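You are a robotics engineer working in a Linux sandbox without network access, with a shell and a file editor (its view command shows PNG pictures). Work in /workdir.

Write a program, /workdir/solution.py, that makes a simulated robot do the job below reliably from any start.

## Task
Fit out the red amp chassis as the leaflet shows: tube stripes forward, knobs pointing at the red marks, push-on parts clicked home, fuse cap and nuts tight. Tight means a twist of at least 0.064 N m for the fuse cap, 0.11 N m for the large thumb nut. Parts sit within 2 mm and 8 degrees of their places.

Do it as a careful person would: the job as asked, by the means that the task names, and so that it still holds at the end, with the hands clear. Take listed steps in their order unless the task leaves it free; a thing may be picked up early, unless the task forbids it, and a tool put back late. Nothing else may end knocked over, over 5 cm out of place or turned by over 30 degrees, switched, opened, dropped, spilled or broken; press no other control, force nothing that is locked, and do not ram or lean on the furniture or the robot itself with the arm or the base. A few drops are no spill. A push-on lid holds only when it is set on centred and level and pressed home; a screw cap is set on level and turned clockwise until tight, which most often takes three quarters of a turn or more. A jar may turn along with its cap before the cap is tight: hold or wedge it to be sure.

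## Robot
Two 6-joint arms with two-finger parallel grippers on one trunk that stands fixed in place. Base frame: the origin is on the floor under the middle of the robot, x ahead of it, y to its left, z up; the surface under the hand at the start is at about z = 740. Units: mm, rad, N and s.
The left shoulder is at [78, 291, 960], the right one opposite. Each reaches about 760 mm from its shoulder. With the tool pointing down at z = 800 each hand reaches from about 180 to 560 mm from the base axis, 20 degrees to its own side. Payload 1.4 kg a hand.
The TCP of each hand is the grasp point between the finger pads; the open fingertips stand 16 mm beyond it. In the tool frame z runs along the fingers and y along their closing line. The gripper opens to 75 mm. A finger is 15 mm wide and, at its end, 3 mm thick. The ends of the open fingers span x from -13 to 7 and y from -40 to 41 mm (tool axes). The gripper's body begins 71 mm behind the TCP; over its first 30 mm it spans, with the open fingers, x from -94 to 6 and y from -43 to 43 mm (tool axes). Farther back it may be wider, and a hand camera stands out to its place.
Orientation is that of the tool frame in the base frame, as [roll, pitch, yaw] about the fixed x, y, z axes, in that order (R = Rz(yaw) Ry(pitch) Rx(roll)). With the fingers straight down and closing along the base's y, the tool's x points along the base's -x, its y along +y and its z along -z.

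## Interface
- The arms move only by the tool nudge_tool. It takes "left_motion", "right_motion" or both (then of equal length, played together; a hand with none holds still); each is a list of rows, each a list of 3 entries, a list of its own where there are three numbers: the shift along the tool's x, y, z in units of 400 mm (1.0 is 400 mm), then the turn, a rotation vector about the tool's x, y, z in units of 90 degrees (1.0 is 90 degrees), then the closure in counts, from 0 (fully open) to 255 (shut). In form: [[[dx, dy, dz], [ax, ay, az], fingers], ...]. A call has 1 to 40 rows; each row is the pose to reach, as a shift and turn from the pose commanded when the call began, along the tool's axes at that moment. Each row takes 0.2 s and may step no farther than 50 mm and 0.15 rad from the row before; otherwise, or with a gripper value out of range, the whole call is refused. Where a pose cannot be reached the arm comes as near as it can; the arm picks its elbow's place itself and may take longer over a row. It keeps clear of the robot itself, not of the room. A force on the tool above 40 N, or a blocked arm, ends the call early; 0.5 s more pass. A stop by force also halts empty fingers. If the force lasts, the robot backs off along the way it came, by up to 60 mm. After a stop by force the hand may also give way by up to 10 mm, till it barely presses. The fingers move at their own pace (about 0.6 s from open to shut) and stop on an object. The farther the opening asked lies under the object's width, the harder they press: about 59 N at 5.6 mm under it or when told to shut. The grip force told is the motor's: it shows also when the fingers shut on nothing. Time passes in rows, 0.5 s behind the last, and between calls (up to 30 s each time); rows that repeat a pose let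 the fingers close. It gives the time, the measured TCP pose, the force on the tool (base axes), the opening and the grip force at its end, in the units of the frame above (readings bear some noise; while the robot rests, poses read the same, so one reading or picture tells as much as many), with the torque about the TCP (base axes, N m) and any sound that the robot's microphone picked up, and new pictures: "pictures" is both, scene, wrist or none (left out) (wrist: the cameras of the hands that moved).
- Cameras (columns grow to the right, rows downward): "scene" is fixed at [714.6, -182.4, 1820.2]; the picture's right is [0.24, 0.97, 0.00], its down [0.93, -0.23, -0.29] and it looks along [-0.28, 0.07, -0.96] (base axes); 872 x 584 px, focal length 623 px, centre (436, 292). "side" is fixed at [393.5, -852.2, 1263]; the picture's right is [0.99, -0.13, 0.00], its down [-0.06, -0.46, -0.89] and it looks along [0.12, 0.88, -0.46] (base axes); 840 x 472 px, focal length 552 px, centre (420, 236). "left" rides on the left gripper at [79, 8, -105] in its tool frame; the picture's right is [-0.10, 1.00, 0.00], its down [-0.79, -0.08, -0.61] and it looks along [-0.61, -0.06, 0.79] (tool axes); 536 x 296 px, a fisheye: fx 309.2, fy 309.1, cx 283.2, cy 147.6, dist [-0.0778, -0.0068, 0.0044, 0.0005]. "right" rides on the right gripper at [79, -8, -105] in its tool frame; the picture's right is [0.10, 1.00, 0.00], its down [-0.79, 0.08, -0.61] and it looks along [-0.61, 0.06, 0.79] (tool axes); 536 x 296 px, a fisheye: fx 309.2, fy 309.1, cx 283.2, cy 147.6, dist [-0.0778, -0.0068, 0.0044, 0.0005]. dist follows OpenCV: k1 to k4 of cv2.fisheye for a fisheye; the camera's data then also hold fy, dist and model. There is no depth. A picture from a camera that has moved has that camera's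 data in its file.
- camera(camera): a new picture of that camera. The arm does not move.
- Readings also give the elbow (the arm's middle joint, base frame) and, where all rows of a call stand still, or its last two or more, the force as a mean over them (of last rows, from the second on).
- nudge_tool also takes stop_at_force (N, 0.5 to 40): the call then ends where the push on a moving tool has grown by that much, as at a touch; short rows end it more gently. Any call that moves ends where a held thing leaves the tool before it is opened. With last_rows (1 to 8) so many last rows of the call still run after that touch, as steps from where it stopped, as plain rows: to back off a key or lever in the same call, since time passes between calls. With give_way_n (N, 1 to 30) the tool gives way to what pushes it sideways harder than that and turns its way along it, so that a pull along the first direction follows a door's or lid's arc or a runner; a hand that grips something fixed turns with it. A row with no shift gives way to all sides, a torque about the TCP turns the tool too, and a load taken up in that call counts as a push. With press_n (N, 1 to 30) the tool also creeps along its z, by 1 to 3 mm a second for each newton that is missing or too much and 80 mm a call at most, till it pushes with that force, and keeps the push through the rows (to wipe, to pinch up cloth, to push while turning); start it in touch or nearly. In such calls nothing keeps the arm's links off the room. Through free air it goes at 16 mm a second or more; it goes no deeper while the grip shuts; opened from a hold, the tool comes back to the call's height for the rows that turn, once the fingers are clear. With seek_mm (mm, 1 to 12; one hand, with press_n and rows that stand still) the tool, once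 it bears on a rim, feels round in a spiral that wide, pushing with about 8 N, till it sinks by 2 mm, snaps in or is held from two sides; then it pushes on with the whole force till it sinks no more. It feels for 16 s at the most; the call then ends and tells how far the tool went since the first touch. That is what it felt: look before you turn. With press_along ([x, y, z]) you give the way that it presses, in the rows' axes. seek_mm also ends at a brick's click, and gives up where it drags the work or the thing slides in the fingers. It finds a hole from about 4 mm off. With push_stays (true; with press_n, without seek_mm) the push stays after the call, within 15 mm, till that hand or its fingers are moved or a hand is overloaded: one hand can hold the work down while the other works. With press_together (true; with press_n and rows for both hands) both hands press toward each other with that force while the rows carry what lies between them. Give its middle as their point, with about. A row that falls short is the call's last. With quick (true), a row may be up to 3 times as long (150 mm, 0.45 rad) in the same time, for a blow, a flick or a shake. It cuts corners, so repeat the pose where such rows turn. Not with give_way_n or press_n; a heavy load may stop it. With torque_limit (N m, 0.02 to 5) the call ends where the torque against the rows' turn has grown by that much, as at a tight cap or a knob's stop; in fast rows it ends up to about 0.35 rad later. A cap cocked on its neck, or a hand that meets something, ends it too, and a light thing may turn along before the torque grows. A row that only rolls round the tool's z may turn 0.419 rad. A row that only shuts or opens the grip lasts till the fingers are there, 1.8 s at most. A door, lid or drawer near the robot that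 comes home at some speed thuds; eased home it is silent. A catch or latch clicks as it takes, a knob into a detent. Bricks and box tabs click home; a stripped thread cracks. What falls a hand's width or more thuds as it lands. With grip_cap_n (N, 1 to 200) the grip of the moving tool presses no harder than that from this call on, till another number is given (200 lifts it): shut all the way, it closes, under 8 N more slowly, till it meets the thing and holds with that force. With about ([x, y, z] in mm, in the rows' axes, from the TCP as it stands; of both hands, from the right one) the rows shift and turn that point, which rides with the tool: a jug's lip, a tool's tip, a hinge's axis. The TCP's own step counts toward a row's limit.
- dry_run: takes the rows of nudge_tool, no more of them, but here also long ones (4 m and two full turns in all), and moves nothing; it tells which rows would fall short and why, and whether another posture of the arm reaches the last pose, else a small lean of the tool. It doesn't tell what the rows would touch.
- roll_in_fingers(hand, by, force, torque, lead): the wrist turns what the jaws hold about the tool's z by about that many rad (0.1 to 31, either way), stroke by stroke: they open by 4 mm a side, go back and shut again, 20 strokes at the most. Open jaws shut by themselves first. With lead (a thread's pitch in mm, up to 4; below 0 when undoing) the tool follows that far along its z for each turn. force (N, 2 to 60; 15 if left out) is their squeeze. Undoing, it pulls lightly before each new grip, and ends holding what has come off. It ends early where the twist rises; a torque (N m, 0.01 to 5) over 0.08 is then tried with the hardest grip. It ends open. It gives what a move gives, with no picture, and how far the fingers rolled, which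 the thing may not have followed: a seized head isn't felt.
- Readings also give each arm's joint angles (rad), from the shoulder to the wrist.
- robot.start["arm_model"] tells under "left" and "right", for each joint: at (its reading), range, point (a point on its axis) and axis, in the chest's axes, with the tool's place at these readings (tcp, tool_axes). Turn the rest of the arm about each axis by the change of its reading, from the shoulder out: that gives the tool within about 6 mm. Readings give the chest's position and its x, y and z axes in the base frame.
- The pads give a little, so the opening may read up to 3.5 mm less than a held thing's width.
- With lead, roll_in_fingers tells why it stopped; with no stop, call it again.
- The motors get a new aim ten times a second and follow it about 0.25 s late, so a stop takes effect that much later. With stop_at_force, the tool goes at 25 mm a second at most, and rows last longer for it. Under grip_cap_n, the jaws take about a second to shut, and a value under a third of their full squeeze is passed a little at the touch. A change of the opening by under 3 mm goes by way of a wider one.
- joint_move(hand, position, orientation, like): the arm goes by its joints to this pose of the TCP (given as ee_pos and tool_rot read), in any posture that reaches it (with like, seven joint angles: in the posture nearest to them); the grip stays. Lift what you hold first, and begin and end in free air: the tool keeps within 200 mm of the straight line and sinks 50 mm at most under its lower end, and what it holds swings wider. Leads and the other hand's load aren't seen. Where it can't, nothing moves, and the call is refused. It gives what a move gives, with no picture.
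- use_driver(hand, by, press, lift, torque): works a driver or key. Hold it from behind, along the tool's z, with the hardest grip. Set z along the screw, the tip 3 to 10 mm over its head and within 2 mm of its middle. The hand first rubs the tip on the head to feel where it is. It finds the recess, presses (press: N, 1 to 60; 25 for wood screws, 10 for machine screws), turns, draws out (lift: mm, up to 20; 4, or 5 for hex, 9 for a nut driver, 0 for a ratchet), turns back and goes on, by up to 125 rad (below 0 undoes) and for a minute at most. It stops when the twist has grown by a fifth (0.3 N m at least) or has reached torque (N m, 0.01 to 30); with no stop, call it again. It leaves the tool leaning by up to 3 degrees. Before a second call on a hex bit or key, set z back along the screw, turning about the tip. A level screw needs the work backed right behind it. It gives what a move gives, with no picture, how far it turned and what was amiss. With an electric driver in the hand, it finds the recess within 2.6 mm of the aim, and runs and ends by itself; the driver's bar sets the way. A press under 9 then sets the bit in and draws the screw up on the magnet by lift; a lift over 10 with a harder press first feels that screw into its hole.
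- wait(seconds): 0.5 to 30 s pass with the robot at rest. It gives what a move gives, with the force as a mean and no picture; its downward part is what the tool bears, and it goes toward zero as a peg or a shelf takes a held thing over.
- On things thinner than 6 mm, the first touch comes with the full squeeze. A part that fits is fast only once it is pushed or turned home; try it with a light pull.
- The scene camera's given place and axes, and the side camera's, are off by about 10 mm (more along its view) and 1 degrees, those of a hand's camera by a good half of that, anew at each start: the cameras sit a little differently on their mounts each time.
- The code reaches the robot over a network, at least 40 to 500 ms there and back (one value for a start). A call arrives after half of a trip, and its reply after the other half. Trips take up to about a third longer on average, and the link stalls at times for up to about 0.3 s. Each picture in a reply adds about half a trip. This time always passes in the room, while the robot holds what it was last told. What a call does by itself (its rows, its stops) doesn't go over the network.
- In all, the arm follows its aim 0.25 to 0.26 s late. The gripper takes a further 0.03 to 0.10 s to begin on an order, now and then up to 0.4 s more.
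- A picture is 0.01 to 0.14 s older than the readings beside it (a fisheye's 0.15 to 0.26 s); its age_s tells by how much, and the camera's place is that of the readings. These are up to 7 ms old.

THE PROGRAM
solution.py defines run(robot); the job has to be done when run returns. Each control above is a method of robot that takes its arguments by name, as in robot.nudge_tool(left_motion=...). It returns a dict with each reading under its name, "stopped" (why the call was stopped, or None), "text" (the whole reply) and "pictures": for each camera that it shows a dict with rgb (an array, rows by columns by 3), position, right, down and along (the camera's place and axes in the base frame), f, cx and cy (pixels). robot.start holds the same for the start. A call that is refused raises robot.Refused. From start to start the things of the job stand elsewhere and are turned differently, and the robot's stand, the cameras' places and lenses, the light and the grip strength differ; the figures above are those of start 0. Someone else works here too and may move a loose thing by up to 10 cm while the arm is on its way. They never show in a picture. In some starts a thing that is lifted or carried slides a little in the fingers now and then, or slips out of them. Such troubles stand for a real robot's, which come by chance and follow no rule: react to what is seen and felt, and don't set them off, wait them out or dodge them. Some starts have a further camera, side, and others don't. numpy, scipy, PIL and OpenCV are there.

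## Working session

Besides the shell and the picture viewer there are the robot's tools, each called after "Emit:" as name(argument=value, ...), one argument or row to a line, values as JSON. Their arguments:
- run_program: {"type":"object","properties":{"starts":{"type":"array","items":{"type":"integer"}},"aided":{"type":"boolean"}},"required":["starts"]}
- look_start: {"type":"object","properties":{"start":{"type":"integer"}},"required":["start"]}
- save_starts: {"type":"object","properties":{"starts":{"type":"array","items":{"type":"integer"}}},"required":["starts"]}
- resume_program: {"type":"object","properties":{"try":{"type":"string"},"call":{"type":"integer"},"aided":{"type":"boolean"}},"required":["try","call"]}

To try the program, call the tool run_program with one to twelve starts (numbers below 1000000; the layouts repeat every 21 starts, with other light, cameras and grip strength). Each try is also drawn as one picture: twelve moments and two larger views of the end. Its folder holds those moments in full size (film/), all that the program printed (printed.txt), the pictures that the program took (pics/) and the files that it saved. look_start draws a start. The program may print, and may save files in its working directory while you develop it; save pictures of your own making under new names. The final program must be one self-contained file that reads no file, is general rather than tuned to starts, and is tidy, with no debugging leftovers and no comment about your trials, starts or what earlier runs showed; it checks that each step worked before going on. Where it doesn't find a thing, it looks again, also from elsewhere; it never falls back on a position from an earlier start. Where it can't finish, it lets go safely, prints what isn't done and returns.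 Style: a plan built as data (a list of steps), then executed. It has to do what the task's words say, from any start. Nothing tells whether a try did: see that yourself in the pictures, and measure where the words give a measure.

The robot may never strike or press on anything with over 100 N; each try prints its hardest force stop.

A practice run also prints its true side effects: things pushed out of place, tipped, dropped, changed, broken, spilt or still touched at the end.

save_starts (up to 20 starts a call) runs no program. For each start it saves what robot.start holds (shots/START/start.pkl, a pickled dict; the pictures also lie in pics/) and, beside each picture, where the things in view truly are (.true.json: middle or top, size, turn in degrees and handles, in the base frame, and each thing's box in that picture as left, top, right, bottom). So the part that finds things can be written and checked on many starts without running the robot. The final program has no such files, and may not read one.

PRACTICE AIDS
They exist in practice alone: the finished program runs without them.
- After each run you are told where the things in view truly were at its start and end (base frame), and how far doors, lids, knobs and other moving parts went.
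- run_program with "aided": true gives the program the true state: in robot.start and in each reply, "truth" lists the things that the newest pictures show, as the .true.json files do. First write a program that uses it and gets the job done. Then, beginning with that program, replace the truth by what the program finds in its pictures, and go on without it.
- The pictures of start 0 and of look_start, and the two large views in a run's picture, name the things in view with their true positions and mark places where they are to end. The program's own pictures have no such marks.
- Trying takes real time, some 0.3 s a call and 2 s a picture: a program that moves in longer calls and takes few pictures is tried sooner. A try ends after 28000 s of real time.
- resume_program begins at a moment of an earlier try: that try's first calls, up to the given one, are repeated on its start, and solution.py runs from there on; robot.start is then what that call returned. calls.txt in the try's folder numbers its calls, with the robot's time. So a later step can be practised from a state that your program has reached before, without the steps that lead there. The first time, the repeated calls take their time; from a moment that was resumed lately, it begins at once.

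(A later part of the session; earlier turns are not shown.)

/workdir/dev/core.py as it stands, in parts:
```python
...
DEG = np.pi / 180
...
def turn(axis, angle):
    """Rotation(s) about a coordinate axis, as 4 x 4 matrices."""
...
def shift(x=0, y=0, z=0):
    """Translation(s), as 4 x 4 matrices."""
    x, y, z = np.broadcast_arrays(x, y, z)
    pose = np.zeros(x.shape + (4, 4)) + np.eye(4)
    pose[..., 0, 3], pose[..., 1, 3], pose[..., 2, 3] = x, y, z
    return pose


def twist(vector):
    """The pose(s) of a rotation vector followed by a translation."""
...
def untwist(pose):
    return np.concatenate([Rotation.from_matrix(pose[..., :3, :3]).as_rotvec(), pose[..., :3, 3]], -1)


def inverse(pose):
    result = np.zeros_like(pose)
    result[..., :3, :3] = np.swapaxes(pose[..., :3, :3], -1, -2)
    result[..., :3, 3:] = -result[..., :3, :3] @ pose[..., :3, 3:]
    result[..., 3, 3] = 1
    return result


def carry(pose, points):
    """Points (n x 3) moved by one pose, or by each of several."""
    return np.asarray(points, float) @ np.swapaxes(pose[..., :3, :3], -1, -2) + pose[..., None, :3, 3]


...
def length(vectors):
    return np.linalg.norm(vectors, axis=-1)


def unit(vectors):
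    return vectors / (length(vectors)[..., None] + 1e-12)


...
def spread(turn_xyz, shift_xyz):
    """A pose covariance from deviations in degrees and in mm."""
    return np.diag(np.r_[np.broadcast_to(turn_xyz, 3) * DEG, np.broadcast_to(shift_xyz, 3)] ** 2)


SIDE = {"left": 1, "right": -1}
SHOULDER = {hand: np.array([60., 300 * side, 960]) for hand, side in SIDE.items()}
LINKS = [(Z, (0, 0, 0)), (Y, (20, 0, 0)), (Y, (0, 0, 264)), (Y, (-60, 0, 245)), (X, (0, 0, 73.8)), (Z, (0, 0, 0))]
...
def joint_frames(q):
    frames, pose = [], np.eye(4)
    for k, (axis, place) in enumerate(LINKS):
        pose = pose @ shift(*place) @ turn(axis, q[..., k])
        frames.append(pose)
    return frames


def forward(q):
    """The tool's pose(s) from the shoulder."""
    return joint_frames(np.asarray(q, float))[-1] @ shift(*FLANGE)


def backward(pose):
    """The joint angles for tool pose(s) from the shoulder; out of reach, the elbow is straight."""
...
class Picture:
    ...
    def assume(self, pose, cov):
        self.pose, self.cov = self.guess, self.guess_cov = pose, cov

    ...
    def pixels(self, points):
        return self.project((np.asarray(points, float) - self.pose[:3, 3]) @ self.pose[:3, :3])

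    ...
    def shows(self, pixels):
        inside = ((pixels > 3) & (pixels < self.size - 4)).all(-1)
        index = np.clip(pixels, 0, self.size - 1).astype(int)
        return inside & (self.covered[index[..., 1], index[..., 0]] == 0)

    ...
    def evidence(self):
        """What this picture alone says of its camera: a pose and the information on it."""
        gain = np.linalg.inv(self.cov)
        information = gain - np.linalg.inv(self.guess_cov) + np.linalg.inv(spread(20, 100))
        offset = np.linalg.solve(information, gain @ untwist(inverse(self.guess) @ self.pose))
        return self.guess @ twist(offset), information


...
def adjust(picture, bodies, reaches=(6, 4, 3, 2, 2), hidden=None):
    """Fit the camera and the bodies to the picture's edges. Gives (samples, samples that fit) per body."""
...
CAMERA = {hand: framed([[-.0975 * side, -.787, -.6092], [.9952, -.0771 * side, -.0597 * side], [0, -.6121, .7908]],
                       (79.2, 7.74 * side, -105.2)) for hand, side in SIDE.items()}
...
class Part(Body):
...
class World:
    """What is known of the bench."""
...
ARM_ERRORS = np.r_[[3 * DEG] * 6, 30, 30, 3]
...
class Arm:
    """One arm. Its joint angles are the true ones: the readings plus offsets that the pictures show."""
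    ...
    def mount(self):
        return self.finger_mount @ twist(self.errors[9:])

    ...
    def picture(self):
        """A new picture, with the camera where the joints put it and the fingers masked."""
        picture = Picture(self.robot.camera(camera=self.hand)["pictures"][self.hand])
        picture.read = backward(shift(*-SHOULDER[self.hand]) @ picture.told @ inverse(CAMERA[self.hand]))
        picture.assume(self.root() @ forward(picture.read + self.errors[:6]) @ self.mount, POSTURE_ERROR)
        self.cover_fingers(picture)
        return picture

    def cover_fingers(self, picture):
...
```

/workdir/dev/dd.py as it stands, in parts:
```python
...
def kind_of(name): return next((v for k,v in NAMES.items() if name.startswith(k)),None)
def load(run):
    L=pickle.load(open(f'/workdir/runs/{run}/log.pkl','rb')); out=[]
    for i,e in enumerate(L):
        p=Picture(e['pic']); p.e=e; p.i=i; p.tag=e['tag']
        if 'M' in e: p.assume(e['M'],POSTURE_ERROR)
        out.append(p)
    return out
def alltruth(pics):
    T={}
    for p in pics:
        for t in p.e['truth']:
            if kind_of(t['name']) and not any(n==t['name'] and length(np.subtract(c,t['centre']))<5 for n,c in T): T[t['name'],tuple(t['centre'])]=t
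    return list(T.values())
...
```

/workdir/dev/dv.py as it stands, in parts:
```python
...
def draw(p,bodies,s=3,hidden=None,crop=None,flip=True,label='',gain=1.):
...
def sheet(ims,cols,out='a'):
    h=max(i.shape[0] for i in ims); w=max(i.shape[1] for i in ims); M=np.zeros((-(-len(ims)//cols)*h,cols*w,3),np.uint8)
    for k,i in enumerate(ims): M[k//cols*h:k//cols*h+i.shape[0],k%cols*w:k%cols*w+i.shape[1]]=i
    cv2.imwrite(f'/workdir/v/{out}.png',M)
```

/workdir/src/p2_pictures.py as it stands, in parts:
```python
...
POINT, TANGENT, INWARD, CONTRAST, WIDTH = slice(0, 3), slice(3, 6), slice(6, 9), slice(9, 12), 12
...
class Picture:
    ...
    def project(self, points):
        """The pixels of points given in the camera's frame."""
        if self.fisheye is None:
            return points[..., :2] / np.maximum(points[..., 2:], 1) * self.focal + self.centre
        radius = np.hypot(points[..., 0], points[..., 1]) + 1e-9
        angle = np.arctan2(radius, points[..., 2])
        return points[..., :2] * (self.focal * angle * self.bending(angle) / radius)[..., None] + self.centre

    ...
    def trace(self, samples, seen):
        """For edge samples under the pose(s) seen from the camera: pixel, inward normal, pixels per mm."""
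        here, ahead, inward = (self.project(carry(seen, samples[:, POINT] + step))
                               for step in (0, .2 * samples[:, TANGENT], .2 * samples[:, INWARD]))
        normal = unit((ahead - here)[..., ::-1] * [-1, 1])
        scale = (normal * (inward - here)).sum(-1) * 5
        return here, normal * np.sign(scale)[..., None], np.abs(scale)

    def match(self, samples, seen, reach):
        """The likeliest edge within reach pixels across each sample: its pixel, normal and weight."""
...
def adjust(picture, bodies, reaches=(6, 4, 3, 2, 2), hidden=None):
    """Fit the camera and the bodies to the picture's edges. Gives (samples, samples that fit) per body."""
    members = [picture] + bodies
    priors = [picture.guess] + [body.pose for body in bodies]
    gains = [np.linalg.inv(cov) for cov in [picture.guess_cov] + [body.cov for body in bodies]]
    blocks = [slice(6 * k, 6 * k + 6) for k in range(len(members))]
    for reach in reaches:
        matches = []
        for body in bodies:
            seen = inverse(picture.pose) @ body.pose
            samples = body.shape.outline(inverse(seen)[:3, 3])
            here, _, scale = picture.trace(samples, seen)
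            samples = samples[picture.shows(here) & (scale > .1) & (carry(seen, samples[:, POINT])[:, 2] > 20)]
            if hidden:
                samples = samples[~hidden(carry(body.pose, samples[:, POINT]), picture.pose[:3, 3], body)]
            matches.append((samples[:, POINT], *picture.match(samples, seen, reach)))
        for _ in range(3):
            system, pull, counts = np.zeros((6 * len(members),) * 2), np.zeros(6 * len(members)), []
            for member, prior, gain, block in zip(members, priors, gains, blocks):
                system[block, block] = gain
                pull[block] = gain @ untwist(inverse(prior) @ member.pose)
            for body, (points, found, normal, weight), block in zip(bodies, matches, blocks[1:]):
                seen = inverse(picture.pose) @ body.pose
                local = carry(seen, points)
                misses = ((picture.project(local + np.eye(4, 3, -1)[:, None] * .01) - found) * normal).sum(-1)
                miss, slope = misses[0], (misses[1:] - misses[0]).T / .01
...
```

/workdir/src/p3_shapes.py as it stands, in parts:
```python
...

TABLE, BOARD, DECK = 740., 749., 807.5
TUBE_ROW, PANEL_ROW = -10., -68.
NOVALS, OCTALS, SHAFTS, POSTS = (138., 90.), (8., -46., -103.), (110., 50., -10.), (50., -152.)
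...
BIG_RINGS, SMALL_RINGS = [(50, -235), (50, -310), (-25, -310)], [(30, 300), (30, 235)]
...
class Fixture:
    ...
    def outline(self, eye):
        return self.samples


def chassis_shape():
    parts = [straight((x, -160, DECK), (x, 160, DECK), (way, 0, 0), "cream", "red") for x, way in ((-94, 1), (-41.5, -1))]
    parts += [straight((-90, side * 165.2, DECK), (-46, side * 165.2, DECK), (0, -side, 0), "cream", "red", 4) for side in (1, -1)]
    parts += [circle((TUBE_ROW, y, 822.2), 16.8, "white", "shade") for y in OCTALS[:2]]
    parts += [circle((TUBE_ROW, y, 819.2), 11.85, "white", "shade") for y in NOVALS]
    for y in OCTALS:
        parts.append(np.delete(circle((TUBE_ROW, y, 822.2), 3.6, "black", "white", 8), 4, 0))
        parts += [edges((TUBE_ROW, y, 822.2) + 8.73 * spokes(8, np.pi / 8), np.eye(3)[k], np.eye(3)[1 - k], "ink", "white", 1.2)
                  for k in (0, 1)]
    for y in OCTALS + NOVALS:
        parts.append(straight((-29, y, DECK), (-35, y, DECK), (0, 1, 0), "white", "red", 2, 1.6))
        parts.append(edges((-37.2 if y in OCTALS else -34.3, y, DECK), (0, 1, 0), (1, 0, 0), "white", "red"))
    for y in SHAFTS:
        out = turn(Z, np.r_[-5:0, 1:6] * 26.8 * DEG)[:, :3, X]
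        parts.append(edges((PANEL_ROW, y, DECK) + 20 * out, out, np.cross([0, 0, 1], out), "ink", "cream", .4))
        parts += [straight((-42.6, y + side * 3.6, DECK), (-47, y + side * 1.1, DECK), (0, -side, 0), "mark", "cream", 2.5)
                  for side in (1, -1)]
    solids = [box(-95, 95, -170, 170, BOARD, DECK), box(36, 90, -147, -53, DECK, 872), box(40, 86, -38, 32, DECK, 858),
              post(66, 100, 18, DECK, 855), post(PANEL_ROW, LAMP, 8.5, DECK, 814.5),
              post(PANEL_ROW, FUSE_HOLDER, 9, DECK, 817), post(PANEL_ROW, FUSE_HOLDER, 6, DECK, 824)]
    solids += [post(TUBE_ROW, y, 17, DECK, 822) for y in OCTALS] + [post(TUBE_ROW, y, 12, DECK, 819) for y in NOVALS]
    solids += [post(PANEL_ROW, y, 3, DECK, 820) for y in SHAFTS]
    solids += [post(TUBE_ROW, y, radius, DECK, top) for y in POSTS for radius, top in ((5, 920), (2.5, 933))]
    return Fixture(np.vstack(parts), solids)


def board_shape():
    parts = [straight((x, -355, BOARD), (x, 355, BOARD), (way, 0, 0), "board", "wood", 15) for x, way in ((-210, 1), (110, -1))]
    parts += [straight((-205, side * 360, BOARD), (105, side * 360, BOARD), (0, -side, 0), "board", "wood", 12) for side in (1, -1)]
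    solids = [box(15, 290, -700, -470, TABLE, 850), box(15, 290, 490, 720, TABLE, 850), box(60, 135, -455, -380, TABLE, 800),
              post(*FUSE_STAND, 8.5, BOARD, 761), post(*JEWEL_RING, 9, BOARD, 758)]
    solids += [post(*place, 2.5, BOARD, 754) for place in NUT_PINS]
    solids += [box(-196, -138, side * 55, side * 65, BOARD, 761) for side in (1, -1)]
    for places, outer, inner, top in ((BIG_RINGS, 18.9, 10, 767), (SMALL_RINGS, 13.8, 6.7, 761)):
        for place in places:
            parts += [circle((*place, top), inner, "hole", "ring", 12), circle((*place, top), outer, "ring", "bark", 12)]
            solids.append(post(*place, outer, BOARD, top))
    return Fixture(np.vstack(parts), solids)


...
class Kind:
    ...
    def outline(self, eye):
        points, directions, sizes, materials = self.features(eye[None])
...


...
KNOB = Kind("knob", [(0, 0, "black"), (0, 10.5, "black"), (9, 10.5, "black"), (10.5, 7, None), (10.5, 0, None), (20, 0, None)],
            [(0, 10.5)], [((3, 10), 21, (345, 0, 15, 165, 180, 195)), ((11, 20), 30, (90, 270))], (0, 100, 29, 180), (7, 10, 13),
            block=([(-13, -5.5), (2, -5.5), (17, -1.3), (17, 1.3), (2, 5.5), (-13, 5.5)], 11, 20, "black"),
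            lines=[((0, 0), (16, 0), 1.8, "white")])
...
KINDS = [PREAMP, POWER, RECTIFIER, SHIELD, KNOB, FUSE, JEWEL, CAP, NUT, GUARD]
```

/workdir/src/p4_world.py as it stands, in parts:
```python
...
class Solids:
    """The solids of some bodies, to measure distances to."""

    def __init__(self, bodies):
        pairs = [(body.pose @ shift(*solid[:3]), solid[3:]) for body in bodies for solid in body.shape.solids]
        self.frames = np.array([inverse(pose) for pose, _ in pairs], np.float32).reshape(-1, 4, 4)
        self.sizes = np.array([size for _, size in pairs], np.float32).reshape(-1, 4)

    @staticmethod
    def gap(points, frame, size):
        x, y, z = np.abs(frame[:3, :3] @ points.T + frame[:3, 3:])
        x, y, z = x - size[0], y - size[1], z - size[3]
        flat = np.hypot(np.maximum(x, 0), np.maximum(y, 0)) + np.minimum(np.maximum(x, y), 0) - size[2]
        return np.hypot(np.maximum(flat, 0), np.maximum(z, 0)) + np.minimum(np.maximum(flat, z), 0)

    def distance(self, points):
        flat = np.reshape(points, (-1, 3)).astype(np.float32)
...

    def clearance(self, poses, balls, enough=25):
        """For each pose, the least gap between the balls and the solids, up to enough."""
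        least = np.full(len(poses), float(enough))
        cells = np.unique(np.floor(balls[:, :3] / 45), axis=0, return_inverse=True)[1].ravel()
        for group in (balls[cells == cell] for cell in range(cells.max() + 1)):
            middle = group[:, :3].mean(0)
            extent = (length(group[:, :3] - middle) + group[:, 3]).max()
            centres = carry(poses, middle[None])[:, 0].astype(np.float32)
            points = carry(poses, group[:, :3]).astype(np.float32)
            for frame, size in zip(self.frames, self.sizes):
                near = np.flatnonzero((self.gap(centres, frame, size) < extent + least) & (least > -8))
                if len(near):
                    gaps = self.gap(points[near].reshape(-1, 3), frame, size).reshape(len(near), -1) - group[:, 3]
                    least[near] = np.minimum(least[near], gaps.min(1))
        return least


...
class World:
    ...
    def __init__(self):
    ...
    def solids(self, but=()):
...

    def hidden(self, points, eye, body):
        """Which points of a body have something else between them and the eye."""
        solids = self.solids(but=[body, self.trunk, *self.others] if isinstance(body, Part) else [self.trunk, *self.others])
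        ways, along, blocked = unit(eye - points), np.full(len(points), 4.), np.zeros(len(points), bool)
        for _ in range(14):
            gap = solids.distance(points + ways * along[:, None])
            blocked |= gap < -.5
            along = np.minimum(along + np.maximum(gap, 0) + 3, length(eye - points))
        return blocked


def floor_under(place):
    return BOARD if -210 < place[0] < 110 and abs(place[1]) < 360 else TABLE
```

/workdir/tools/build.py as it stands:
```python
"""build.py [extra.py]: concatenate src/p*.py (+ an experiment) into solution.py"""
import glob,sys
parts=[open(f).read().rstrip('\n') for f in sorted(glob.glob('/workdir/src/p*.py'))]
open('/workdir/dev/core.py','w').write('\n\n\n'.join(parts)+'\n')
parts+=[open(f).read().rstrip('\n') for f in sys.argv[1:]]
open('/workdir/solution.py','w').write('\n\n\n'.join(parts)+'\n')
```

View /workdir/v/b.png

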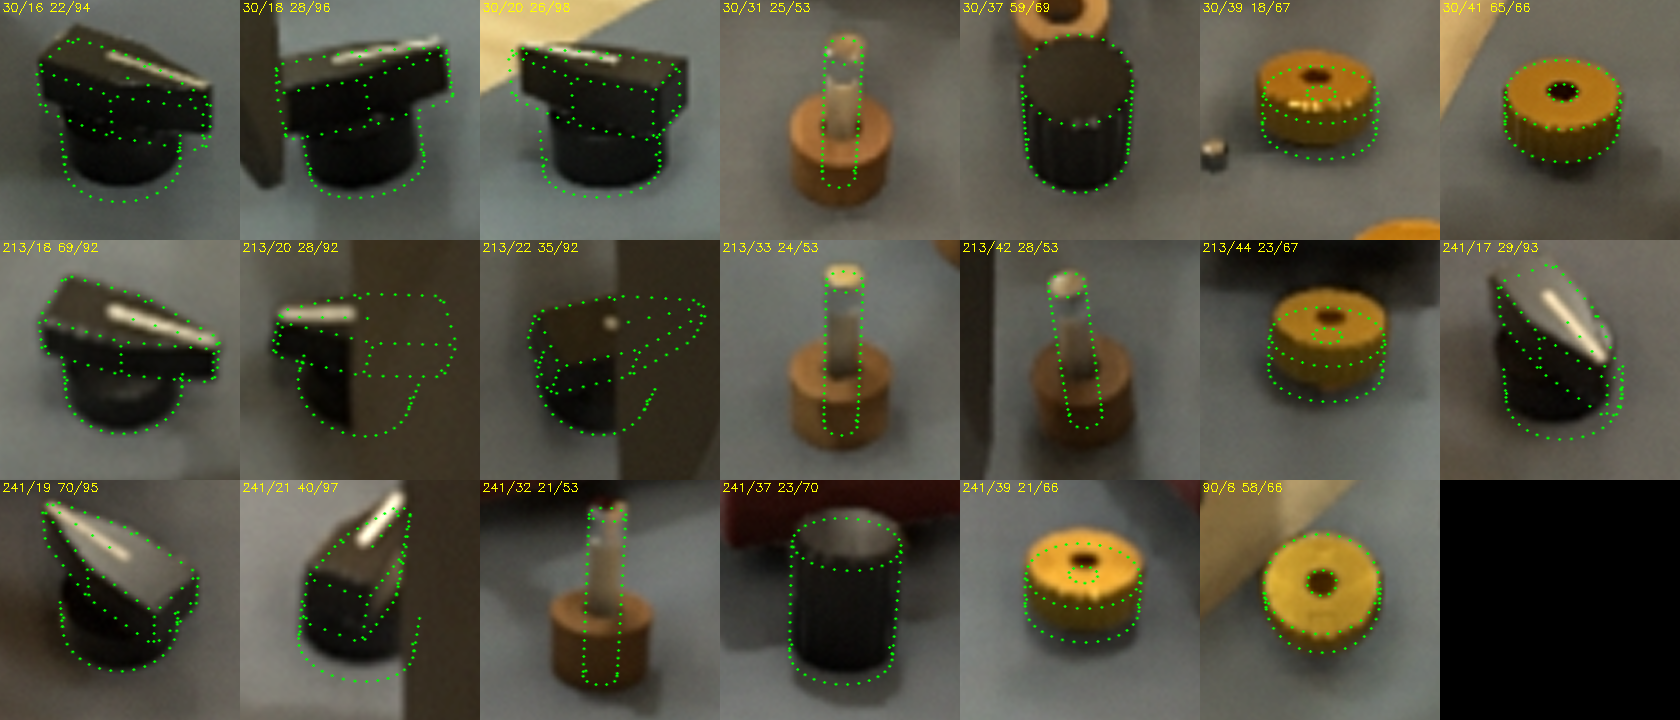

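View /workdir/v/a.png

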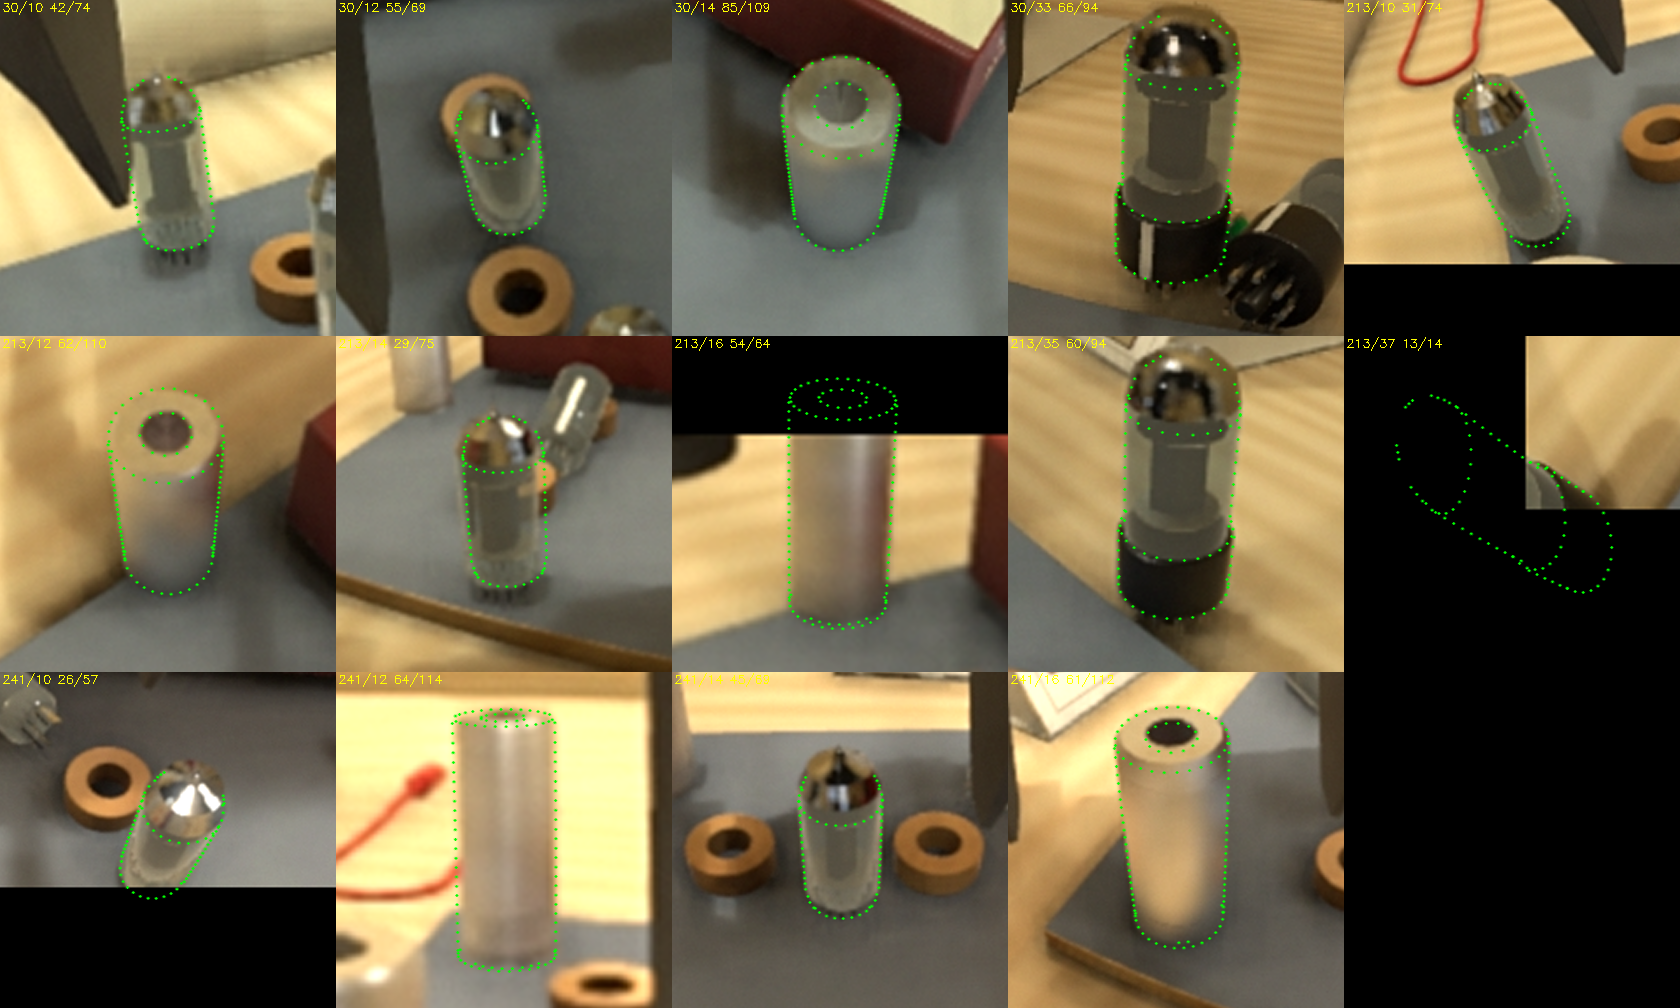

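```bash
cd /workdir/dev; cat > o7.py <<'E'
from dd import *
w=World(); ims=[]
for run,i in [('30',39),('30',16),('241',17),('241',39)]:
    p=load('010_start'+run)[i]; print(p.e['n']); ims.append(draw(p,[w.board,w.chassis],1.55,w.hidden,gain=1.4))
sheet(ims,2)
E
rm -f ../v/a.png; python3 o7.py
```

```text
[(88, 48.75934523789085), (64, 34.0)]
[(194, 95.98525194343205), (40, 34.234512259723815)]
[(60, 32.30657459656703), (31, 29.935022058698372)]
[(213, 105.72085350693818), (88, 72.84649117131697)]
```

View /workdir/v/a.png

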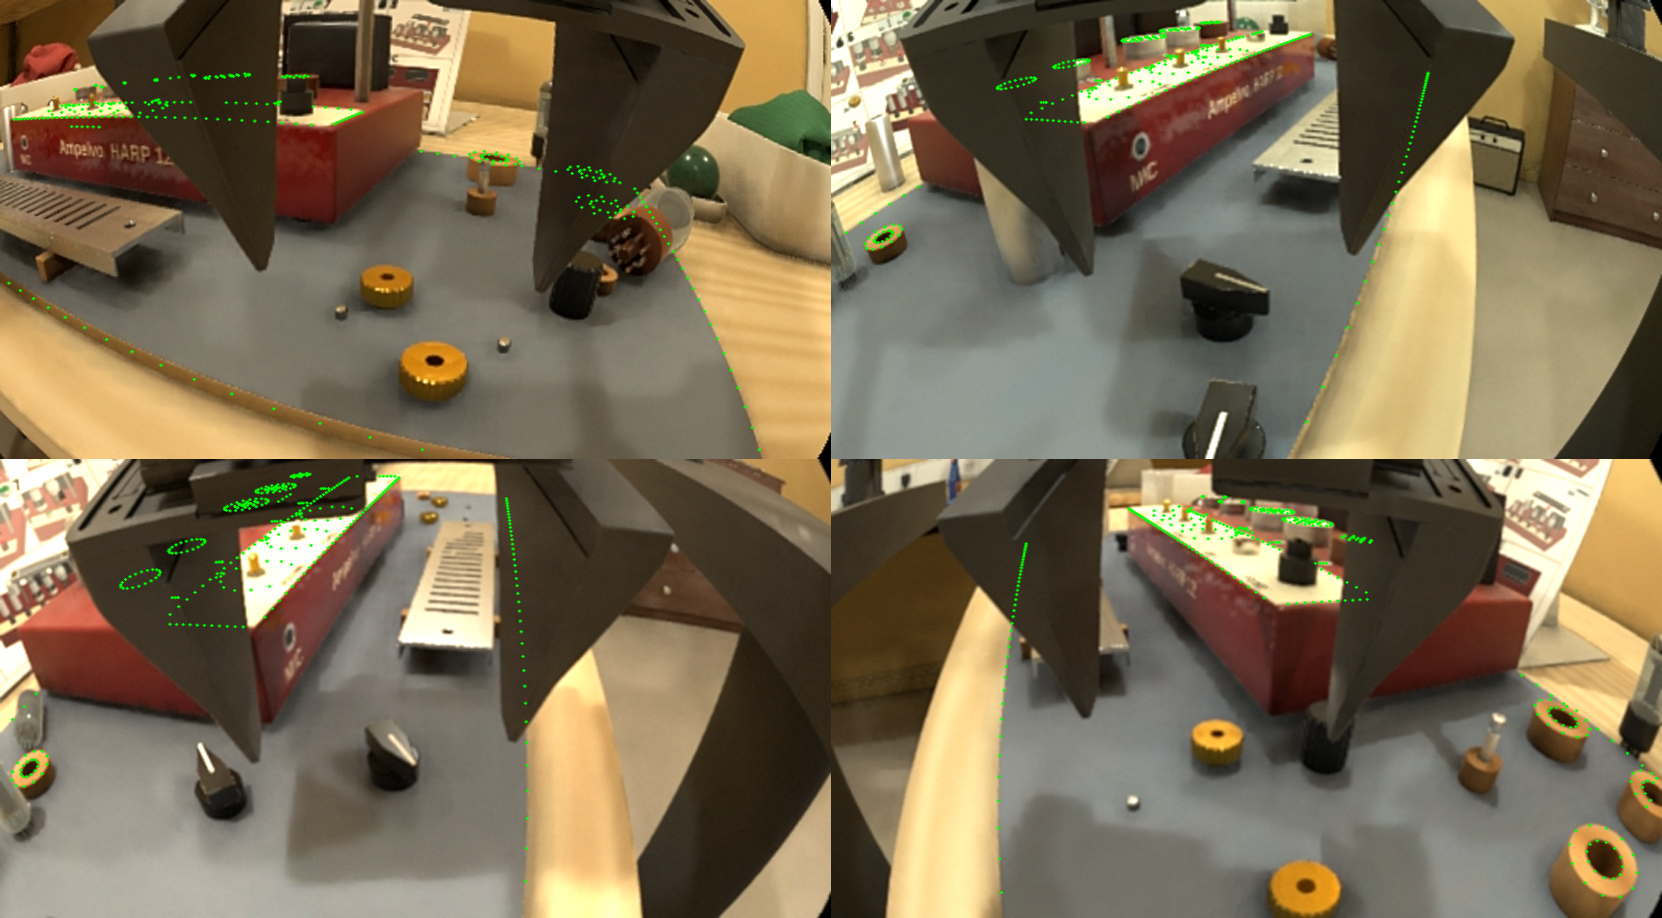

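```bash
cd /workdir/dev; cat >> dd.py <<'E'
def world_of(P,standing=True):
    w=World(); e=next(p.e for p in P if 'c' in p.e); c=e['c']; w.c=c; w.base=w.trunk.pose=shift(*-c)
    t=next(t for p in P for t in p.e['truth'] if t['name']=='amp chassis'); w.chassis.pose=shift(*(np.r_[t['centre'][:2],0]-c))@turn(Z,(t['yaw']+90)*DEG); w.chassis.cov=spread((1e-3,1e-3,.3),(.5,.5,1e-2))
    for t in alltruth(P):
        k=kind_of(t['name'])
        if standing and t['tilt']<3:
            pose=shift(*np.array(t['centre'])-c)@turn(Z,(t['yaw']+90)*DEG)@shift(-2*(k is KNOB),0,-k.height/2+.5*(k.height%2))
            w.parts.append(Part(k,pose,spread((.01,.01,.5),(.4,.4,.3))))
    return w
def cover(p):
    if p.fisheye is None: return
    a=Arm.__new__(Arm); a.hand=p.e['cam']; a.reading=p.e['read']; a.errors=np.zeros(15); a.finger_mount=p.e['mount']; a.cover_fingers(p)
    p.read=backward(shift(*-SHOULDER[a.hand])@p.told@inverse(CAMERA[a.hand]))
E
cat > an10.py <<'E'
from dd import *
out={}
for run in ('30','213','241'):
    P=load('010_start'+run); w=world_of(P)
    for p in P:
        if 'M' not in p.e: continue
        cover(p); p.assume(p.pose,spread(1,5)); B=[w.chassis,w.board]+[b for b in w.parts if p.shows(p.pixels(b.pose[:3,3]+(0,0,15)))]
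        n=adjust(p,B,(10,8,6,5,4,3,2,2),w.hidden)
        d=inverse(p.e['M'])@p.pose
        out.setdefault((run,p.e['cam']),[]).append((p.i,p.read,*p.evidence(),p.e['mount'],w.c,sum(g for _,g in n),sum(c for c,_ in n)))
        tcp=inverse(p.e['mount'])[:3,3]
        if run=='30': print(p.i,p.tag[:12],int(sum(g for _,g in n)),sum(c for c,_ in n),'moved tcp',(carry(p.pose,[tcp])-carry(p.e['M'],[tcp]))[0].round(1),(untwist(d)[:3]/DEG).round(1))
pickle.dump(out,open('/tmp/an10.pkl','wb'))
E
time python3 an10.py
```

```text
2 cal 939 1238 moved tcp [-1.7  0.6 -1.3] [-0.4 -0.   0. ]
3 cal 531 722 moved tcp [-1.5  0.  -1.1] [-0.2  0.2  0.2]
4 cal 695 956 moved tcp [-1.3  0.  -0.6] [-0.2  0.1  0.1]
5 cal 572 731 moved tcp [-2.2  0.1 -0.8] [-0.3 -0.2 -0.2]
6 survey 779 1094 moved tcp [-1.4 -0.2 -0.9] [-0.3  0.1 -0. ]
7 survey 378 495 moved tcp [-1.4  1.6 -2.4] [-0.3 -0.6 -0.1]
8 survey 539 753 moved tcp [-1.2  0.4 -0.3] [-0.2  0.   0. ]
9 survey 329 449 moved tcp [-1.3  1.  -0.9] [-0.3 -0.1 -0.1]
10 look preamp  174 266 moved tcp [-0.2 -0.2  0. ] [ 0.1 -0.3  0.2]
11 look preamp  617 926 moved tcp [-0.8  0.6 -0.5] [-0.3  0.1  0.3]
12 look preamp  326 446 moved tcp [-0.2  0.8  0.3] [ 0.3 -0.   0.3]
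13 look preamp  568 888 moved tcp [-1.3  1.3 -0.8] [-0.4  0.1  0.1]
14 look shield 588 781 moved tcp [-1.1  0.1 -0.7] [-0.3  0.2  0.1]
15 look shield 479 606 moved tcp [-1.2 -0.  -0.7] [-0.4  0.  -0. ]
16 look knob 338 543 moved tcp [-1.   0.9 -1.7] [-0.4  0.1  0.3]
17 look knob 320 509 moved tcp [-0.5  1.2 -1.9] [-0.4  0.   0.4]
18 look knob 292 447 moved tcp [-1.3  0.9 -1.5] [0.3 0.2 0.6]
19 look knob 373 528 moved tcp [-0.4  0.5 -1.1] [-0.2 -0.3  0.1]
20 look knob 418 624 moved tcp [-2.6  0.5 -0.8] [-0.2 -0.1 -0.2]
21 look knob 305 445 moved tcp [-1.   0.5 -1.3] [-0.2 -0.3 -0.1]
23 cal 685 822 moved tcp [-2.1  0.8 -1.4] [-0.5 -0.2 -0.1]
24 cal 548 768 moved tcp [-1.9  0.4 -0.7] [-0.1 -0.3 -0.3]
25 cal 812 1150 moved tcp [-1.5  0.5 -1.3] [-0.4 -0.2 -0.3]
26 cal 520 586 moved tcp [-2.   0.3 -0.9] [-0.4  0.2  0.2]
27 survey 573 690 moved tcp [-1.  -0.3 -0.7] [-0.2  0.  -0. ]
28 survey 174 214 moved tcp [-0.5 -1.4 -1.6] [-0.1  0.4 -0. ]
29 survey 353 456 moved tcp [-0.7 -0.2  0.4] [-0.   0.  -0.1]
30 survey 95 127 moved tcp [-0.4  0.1 -0. ] [-0.2 -0.  -0.1]
31 look fuse 586 834 moved tcp [-1.1 -0.2 -0.7] [ 0.  -0.6 -0.7]
32 look fuse 373 593 moved tcp [ 0.3  0.2 -1. ] [-0.2 -0.1 -0.3]
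33 look power t 80 112 moved tcp [-0.9 -0.5  0.5] [ 0.1 -0.1  0.2]
34 look power t 92 131 moved tcp [ 0.4 -0.1 -0.3] [0.5 0.1 0.2]
35 look rectifi 178 230 moved tcp [ 0.5 -0.1 -1.7] [-0.5  0.1 -0.1]
36 look rectifi 97 124 moved tcp [ 0.3 -0.5 -1.4] [-0.5  0.3 -0. ]
37 look fuse ca 184 222 moved tcp [-1.2 -0.7 -0.4] [-0.1  0.4  0.1]
38 look fuse ca 244 335 moved tcp [-1.4 -1.4 -2.1] [-0.7 -0.3 -0.4]
39 look thumb n 382 594 moved tcp [-1.9 -1.8 -1.6] [-0.4  0.1 -0.1]
40 look thumb n 348 493 moved tcp [-0.9 -0.4 -0.8] [-0.  -0.3 -0.2]
41 look thumb n 372 591 moved tcp [ 0.2 -1.1  0.1] [-0.2  0.   0.1]
42 look thumb n 665 1073 moved tcp [-0.6 -0.5 -2.6] [-0.2 -0.2 -0.6]
real	6m33.512s
user	6m25.420s
sys	0m3.674s
```

```bash
cd /workdir; python3 - <<'E'
s=open('src/p4_world.py').read()
a=s.index('    def __init__(self, bodies):'); b=s.index('    @staticmethod')
s=s[:a]+'''    def __init__(self, bodies):
        tables = [np.reshape(body.shape.solids, (-1, 7)) for body in bodies]
        self.frames = np.concatenate([shift(*-table[:, :3].T) @ inverse(body.pose)
                                      for body, table in zip(bodies, tables)]).astype(np.float32)
        self.sizes = np.concatenate(tables)[:, 3:].astype(np.float32)

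'''+s[b:]
a=s.index('    def clearance(self')
s=s[:a]+'''    def block(self, points, eye):
        """Which points have a solid between them and the eye."""
        starts = carry(self.frames, points + 3 * unit(eye - points))
        ways = carry(self.frames, [eye]) - starts + 1e-6
        halves = np.c_[self.sizes[:, :2] + self.sizes[:, 2:3], self.sizes[:, 3]][:, None] - .7
        enter = np.maximum(((-starts - np.sign(ways) * halves) / ways).max(-1), 0)
        leave = np.minimum(((-starts + np.sign(ways) * halves) / ways).min(-1), 1)
        solid, point = np.nonzero(enter < leave)
        start, way = starts[solid, point, :2], ways[solid, point, :2]
        nearest = np.clip(-(start * way).sum(-1) / (way * way).sum(-1), enter[solid, point], leave[solid, point])
        radius = self.sizes[solid, 2]
        blocked = np.zeros(len(points), bool)
        blocked[point[(radius == 0) | (length(start + nearest[:, None] * way) < radius - .7)]] = True
        return blocked

'''+s[a:]
a=s.index('        solids = self.solids(but=[body'); b=s.index('def floor_under')
s=s[:a]+'''        unseen = [self.trunk, *self.others] + [body] * isinstance(body, Part)
        return self.solids(but=unseen).block(points, eye)


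'''+s[b:]
open('src/p4_world.py','w').write(s)
s=open('src/p2_pictures.py').read()
a=s.index('    for reach in reaches:\n        matches'); b=s.index('        for _ in range(3):\n            system')
s=s[:a]+'''    outlines = [None] * len(bodies)
    for stage, reach in enumerate(reaches):
        matches = []
        for k, body in enumerate(bodies):
            seen = inverse(picture.pose) @ body.pose
            if stage in (0, len(reaches) - 2):
                samples = body.shape.outline(inverse(seen)[:3, 3])
                here, _, scale = picture.trace(samples, seen)
                samples = samples[picture.shows(here) & (scale > .1) & (carry(seen, samples[:, POINT])[:, 2] > 20)]
                if hidden:
                    samples = samples[~hidden(carry(body.pose, samples[:, POINT]), picture.pose[:3, 3], body)]
                outlines[k] = samples
            matches.append((outlines[k][:, POINT], *picture.match(outlines[k], seen, reach)))
'''+s[b:]
open('src/p2_pictures.py','w').write(s)
E
python3 tools/build.py; cd dev; cat > an11.py <<'E'
from dd import *
from scipy.sparse import lil_matrix
A=pickle.load(open('/tmp/an10.pkl','rb')); obs=[]; cams=[]; names=[]
def gid(n):
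    if n not in names: names.append(n)
    return names.index(n)
def groups(b,S,w,run):
    P=S[:,:3]
    if b is w.board:
        return [gid(n) for n in np.select([(P[:,2]>750)&(P[:,1]>0),P[:,2]>750,P[:,0]<-209,P[:,0]>109,P[:,1]>0],['ringL','ringR','near','far','left'],'right')]
    if b is w.chassis:
        return [gid(n) for n in np.select([P[:,2]>821,P[:,2]>810,(S[:,12]==0)&(P[:,0]==-94),(S[:,12]==0)&(P[:,0]==-41.5),(S[:,12]==0)&(P[:,1]>165),(S[:,12]==0)&(P[:,1]<-165),S[:,12]==.4,P[:,0]>-40],['octal','noval','pfront','pback','pleft','pright','ticks','index'],'red')]
    return [gid(b.shape.name)]*len(S)
t0=time.time()
for run in ('30','241'):
    P=load('010_start'+run); w=world_of(P)
    for h in SIDE:
        for i,read,pose,inf,*_ in A[run,h]:
            p=P[i]; cover(p); p.assume(pose,spread(1,5)); B=[w.chassis,w.board]+[b for b in w.parts if p.shows(p.pixels(b.pose[:3,3]+(0,0,15)))]
            o=[]
            for b in B:
                seen=inverse(p.pose)@b.pose; S=b.shape.outline(inverse(seen)[:3,3]); u,_,k=p.trace(S,seen); S=S[p.shows(u)&(k>.25)&(carry(seen,S[:,:3])[:,2]>20)]
                S=S[~w.hidden(carry(b.pose,S[:,:3]),p.pose[:3,3],b)]
                f,n,wt=p.match(S,seen,3); ok=wt>.5
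                if ok.any(): o.append(np.c_[carry(b.pose,S[ok,:3]),f[ok],n[ok],groups(b,S[ok],w,run)])
            cams.append((p,np.vstack(o),run+h))
print(time.time()-t0,len(cams),names)
G=len(names); K=sorted(set(c[2] for c in cams)); N=len(cams)
def solve(lens):
    off=np.zeros((G,3)); L=np.zeros((4,4)); poses=[c[0].pose for c in cams]
    for it in range(8):
        n=6*N+3*G+16; H=np.zeros((n,n)); g=np.zeros(n); res=[]
        for j,(p,o,key) in enumerate(cams):
            gi=o[:,7].astype(int); loc=carry(inverse(poses[j]),o[:,:3]+off[gi]); l=L[K.index(key)]
            def pr(x):
                u=p.project(x)-p.centre; return u*(1+l[0]+l[3]*((u**2).sum(-1,keepdims=True)/300**2))+p.centre+l[1:3]
            m=((pr(loc+np.eye(4,3,-1)[:,None]*.01)-o[:,3:5])*o[:,5:7]).sum(-1); sl=(m[1:]-m[0]).T/.01; m=m[0]
            J=np.zeros((len(o),n)); J[:,6*j:6*j+6]=-np.c_[np.cross(loc,sl),sl]; sw=sl@poses[j][:3,:3].T
            for a in range(3): J[np.arange(len(o)),6*N+3*gi+a]=sw[:,a]
            u=p.project(loc)-p.centre; un=(u*o[:,5:7]).sum(-1); J[:,6*N+3*G+4*K.index(key):][:,:4]=np.c_[un,o[:,5:7],un*(u**2).sum(-1)/300**2]
            t=1/(1+(m/.6)**2); H+=J.T@(J*t[:,None]); g+=J.T@(t*m); res.append(m)
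        pw=np.r_[np.zeros(6*N)+1e-6,np.concatenate([[30,30,30] if kind_of_name(a) else [.3]*3 for a in names]),np.tile([1e3,.1,.1,1e3],4)*(1 if lens else 1e9)]
        x=np.r_[np.zeros(6*N),off.ravel(),L.ravel()]; d=-np.linalg.solve(H+np.diag(pw),g+pw*x)
        poses=[P@twist(d[6*j:6*j+6]) for j,P in enumerate(poses)]; off+=d[6*N:6*N+3*G].reshape(G,3); L+=d[6*N+3*G:].reshape(4,4)
    print('median res',np.median(np.abs(np.concatenate(res))).round(3)); print(' '.join(f'{a}{o.round(1)}' for a,o in zip(names,off))); print((L*[100,1,1,100]).round(2)); return poses
kind_of_name=lambda a: any(k.name==a for k in KINDS)
solve(0); solve(1)
E
python3 an11.py
```

```text
8.263423204421997 78 [np.str_('pfront'), np.str_('pback'), np.str_('pleft'), np.str_('pright'), np.str_('octal'), np.str_('noval'), np.str_('index'), np.str_('ticks'), np.str_('red'), np.str_('near'), np.str_('far'), np.str_('left'), np.str_('right'), np.str_('ringR'), np.str_('ringL'), 'fuse', 'guard', 'preamp tube', 'shield', 'power tube', 'fuse cap', 'thumb nut', 'knob']
median res 0.369
pfront[-0.6 -0.4 -2.1] pback[-0.2 -0.  -1.4] pleft[-0.1  0.2 -1.8] pright[-0.2 -0.1 -1.9] octal[-0.3  0.1 -1.3] noval[-0.2 -0.1 -1.5] index[-0.6  0.  -1.4] ticks[-0.7 -0.  -1.3] red[-0.3  0.1 -1.2] near[-0.5 -0.  -0.7] far[-0.4 -0.   0. ] left[-0.   0.3 -0.5] right[-0.   0.6  0.7] ringR[-0.3 -0.  -1.2] ringL[ 0.   0.1 -1.5] fuse[ 0.  -0.   0.1] guard[-0.   0.   0.1] preamp tube[0.1 0.2 0.2] shield[-0.   0.1 -0.2] power tube[ 0.2 -0.2 -0.5] fuse cap[0.  0.  0.3] thumb nut[-0.1  0.1 -0. ] knob[-0.2 -0.1  0.2]
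[[-0.  0. -0. -0.]
 [ 0.  0. -0.  0.]
 [ 0.  0.  0.  0.]
 [-0.  0.  0. -0.]]
median res 0.368
pfront[-0.6 -0.4 -2.1] pback[-0.1 -0.  -1.5] pleft[-0.1  0.2 -1.8] pright[-0.2 -0.1 -1.9] octal[-0.3  0.1 -1.3] noval[-0.1 -0.1 -1.5] index[-0.6  0.  -1.4] ticks[-0.6 -0.  -1.3] red[-0.3  0.1 -1.2] near[-0.5 -0.  -0.7] far[-0.3 -0.   0. ] left[-0.   0.3 -0.5] right[-0.   0.6  0.8] ringR[-0.3 -0.  -1.2] ringL[ 0.   0.2 -1.6] fuse[ 0.  -0.1  0.1] guard[-0.   0.   0.1] preamp tube[0.2 0.2 0.2] shield[-0.   0.1 -0.2] power tube[ 0.2 -0.2 -0.5] fuse cap[0.  0.  0.3] thumb nut[-0.1  0.1 -0. ] knob[-0.2 -0.1  0.2]
[[-0.04  0.27 -0.44 -0.12]
 [ 0.14  0.18 -0.25 -0.12]
 [ 0.05  0.33  0.51  0.01]
 [ 0.08  0.42  0.23 -0.09]]
```

```bash
cd /workdir; python3 - <<'E'
s=open('src/p3_shapes.py').read()
for a,b in [("740., 749., 807.5","740., 749., 806."),("822.2","OCTAL_TOP"),("819.2","NOVAL_TOP"),("(-94, 1), (-41.5, -1)","(-94.3, 1), (-41.6, -1)"),
 ("TUBE_ROW, PANEL_ROW = -10., -68.","TUBE_ROW, PANEL_ROW = -10.2, -68.3\nNOVAL_TOP, OCTAL_TOP = 817.7, 820.9"),
 ("17, DECK, 822)","17, DECK, OCTAL_TOP)"),("12, DECK, 819)","12, DECK, NOVAL_TOP)"),("18.9, 10, 767), (SMALL_RINGS, 13.8, 6.7, 761)","18.9, 10, 765.9), (SMALL_RINGS, 13.8, 6.7, 759.6)"),
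 ("(-29, y, DECK), (-35, y, DECK)","(-29.4, y, DECK), (-35.4, y, DECK)"),("-37.2 if y in OCTALS else -34.3","-37.7 if y in OCTALS else -34.8"),("(-42.6, y","(-42.9, y"),("(-47, y","(-47.3, y")]:
    assert a in s,a; s=s.replace(a,b)
open('src/p3_shapes.py','w').write(s)
E
python3 tools/build.py; cd dev; sed -i "s/if run=='30': print/if 0: print/" an10.py; time python3 an10.py; cat > an12.py <<'E'
from dd import *
A=pickle.load(open('/tmp/an10.pkl','rb'))
def grav(q):
    F=joint_frames(q); out=np.zeros(q.shape)
    pts=[(F[1]@shift(0,0,140),1.2,1),(F[2]@shift(-50,0,140),1.,2),(F[3]@shift(0,0,50),.5,3),(F[5]@shift(0,0,50),.8,5)]
    for T,m,last in pts:
        for j in range(last+1):
            out[:,j]+=(np.cross(T[:,:3,3]-F[j][:,:3,3],[0,0,-9.8*m])*F[j][:,:3,LINKS[j][0]]).sum(-1)/1000
    return out
for (run,h),E in A.items():
    reads=np.array([e[1] for e in E]); poses=np.array([e[2] for e in E]); mount=E[-1][4]; c=E[0][5]
    W=np.array([np.linalg.inv(np.linalg.cholesky(np.linalg.inv(e[3])+spread(.15,.6))) for e in E]); g=grav(reads); g0=g-g.mean(0); sg=np.tanh(g/.15)
    prev=np.sign(np.diff(reads,axis=0,prepend=reads[:1]))
    def cams(x,mode):
        q=reads+x[:6]
        if 'g' in mode: q=q+g0*x[15:21]*[0,1,1,5,5,5]
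        if 'b' in mode: q=q+sg*x[21:27]
        if 'd' in mode: q=q+prev*x[27:33]
        return shift(*SHOULDER[h]-c+x[6:9])@forward(q)@mount@twist(x[9:15])
    line=f'{run} {h} n{len(E)}'
    for mode in ('','g','b','d','gbd'):
        f=lambda x: np.r_[(W@untwist(inverse(cams(x,mode))@poses)[...,None]).ravel(),x[:9]/ARM_ERRORS,x[9:15]/np.r_[[.005]*3,[2]*3],x[15:]/.01]
        x=least_squares(f,np.zeros(33),loss='soft_l1',f_scale=2,x_scale='jac').x
        tcp=inverse(mount)[:3,3]+(0,0,0); d=(carry(cams(x,mode),[tcp])-carry(poses,[tcp]))[:,0]; r=untwist(inverse(cams(x,mode))@poses)[:,:3]/DEG
        line+=f' | {mode} {np.sqrt((d**2).mean(0)).round(1)} max{length(d).max():.1f} r{np.sqrt((r**2).mean()):.2f}'
    print(line); print('    g',(x[15:21]/DEG).round(2),'b',(x[21:27]/DEG).round(2),'d',(x[27:33]/DEG).round(2),'root',x[6:9].round(1),'mount',(x[9:12]/DEG).round(1),x[12:15].round(1))
E
python3 an12.py
```

```text
30 left n20 |  [0.8 1.  0.5] max2.2 r0.17 | g [0.6 0.9 0.4] max2.0 r0.12 | b [0.6 0.9 0.5] max2.0 r0.13 | d [0.6 0.6 0.5] max2.1 r0.15 | gbd [0.4 0.5 0.4] max1.5 r0.10
    g [-0.    0.04  0.05  0.06  0.07  0.  ] b [-0.   -0.    0.01  0.14 -0.    0.  ] d [-0.12 -0.02 -0.04 -0.02 -0.02 -0.03] root [ 0.5 -1.2  0.1] mount [-0.2  0.   0.1] [ 0.2  0.9 -1.4]
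30 right n20 |  [0.6 1.  0.5] max1.8 r0.21 | g [0.6 0.9 0.4] max1.9 r0.17 | b [0.5 1.  0.5] max1.8 r0.19 | d [0.5 0.4 0.5] max1.4 r0.18 | gbd [0.4 0.4 0.4] max1.1 r0.16
    g [ 0.    0.01  0.09  0.08 -0.08  0.  ] b [-0.    0.    0.    0.09  0.1  -0.  ] d [-0.14 -0.02 -0.04 -0.02 -0.03 -0.05] root [ 6.3 -0.9 -0.6] mount [-0.1 -0.1 -0.1] [ 0.4  0.4 -1.1]
213 left n22 |  [1.  0.8 0.7] max2.4 r0.23 | g [0.9 0.9 0.7] max2.5 r0.19 | b [0.9 0.9 0.7] max2.2 r0.19 | d [0.8 0.5 0.7] max2.0 r0.21 | gbd [0.7 0.5 0.6] max2.0 r0.16
    g [ 0.   -0.01  0.16  0.07 -0.2   0.  ] b [ 0.    0.01 -0.01  0.11 -0.17 -0.  ] d [-0.16 -0.05 -0.05 -0.02 -0.11 -0.08] root [ 2.5  0.1 -0.3] mount [-0.1  0.1  0. ] [ 0.2  0.4 -0.9]
213 right n21 |  [1.1 0.9 0.6] max2.4 r0.19 | g [0.9 0.8 0.5] max2.2 r0.18 | b [1.  0.8 0.6] max2.2 r0.17 | d [0.8 0.6 0.6] max2.1 r0.17 | gbd [0.6 0.5 0.5] max2.1 r0.15
    g [0.   0.03 0.05 0.09 0.24 0.  ] b [-0.   -0.02  0.01  0.09 -0.23  0.  ] d [-0.14  0.   -0.04  0.02 -0.1  -0.03] root [-11.4   0.2   1.5] mount [-0.2 -0.1 -0.1] [ 0.4  0.6 -1.1]
241 left n21 |  [0.8 0.9 0.4] max2.4 r0.20 | g [0.8 0.8 0.4] max1.9 r0.17 | b [0.7 0.8 0.4] max2.1 r0.18 | d [0.7 0.6 0.4] max2.2 r0.18 | gbd [0.6 0.6 0.4] max1.8 r0.17
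    g [-0.    0.01  0.04 -0.    0.19 -0.  ] b [-0.    0.    0.    0.21 -0.19 -0.  ] d [-0.1  -0.01 -0.04 -0.04 -0.03 -0.04] root [-5.3 -0.8  1.8] mount [-0.2  0.1  0.1] [ 0.   0.4 -1.5]
241 right n17 |  [1.2 1.4 0.7] max3.8 r0.30 | g [1.  1.3 0.6] max3.0 r0.27 | b [1.  1.4 0.7] max3.0 r0.29 | d [0.9 0.6 0.7] max2.7 r0.26 | gbd [0.6 0.6 0.6] max1.9 r0.23
    g [ 0.    0.04  0.15  0.07 -0.08  0.  ] b [-0.   -0.02  0.04  0.17  0.02  0.  ] d [-0.21 -0.05 -0.03 -0.   -0.08 -0.15] root [19.6  0.  -0.2] mount [-0.1 -0.1 -0.1] [ 0.3 -0.4  0. ]
real	0m45.672s
user	0m42.465s
sys	0m2.863s
```

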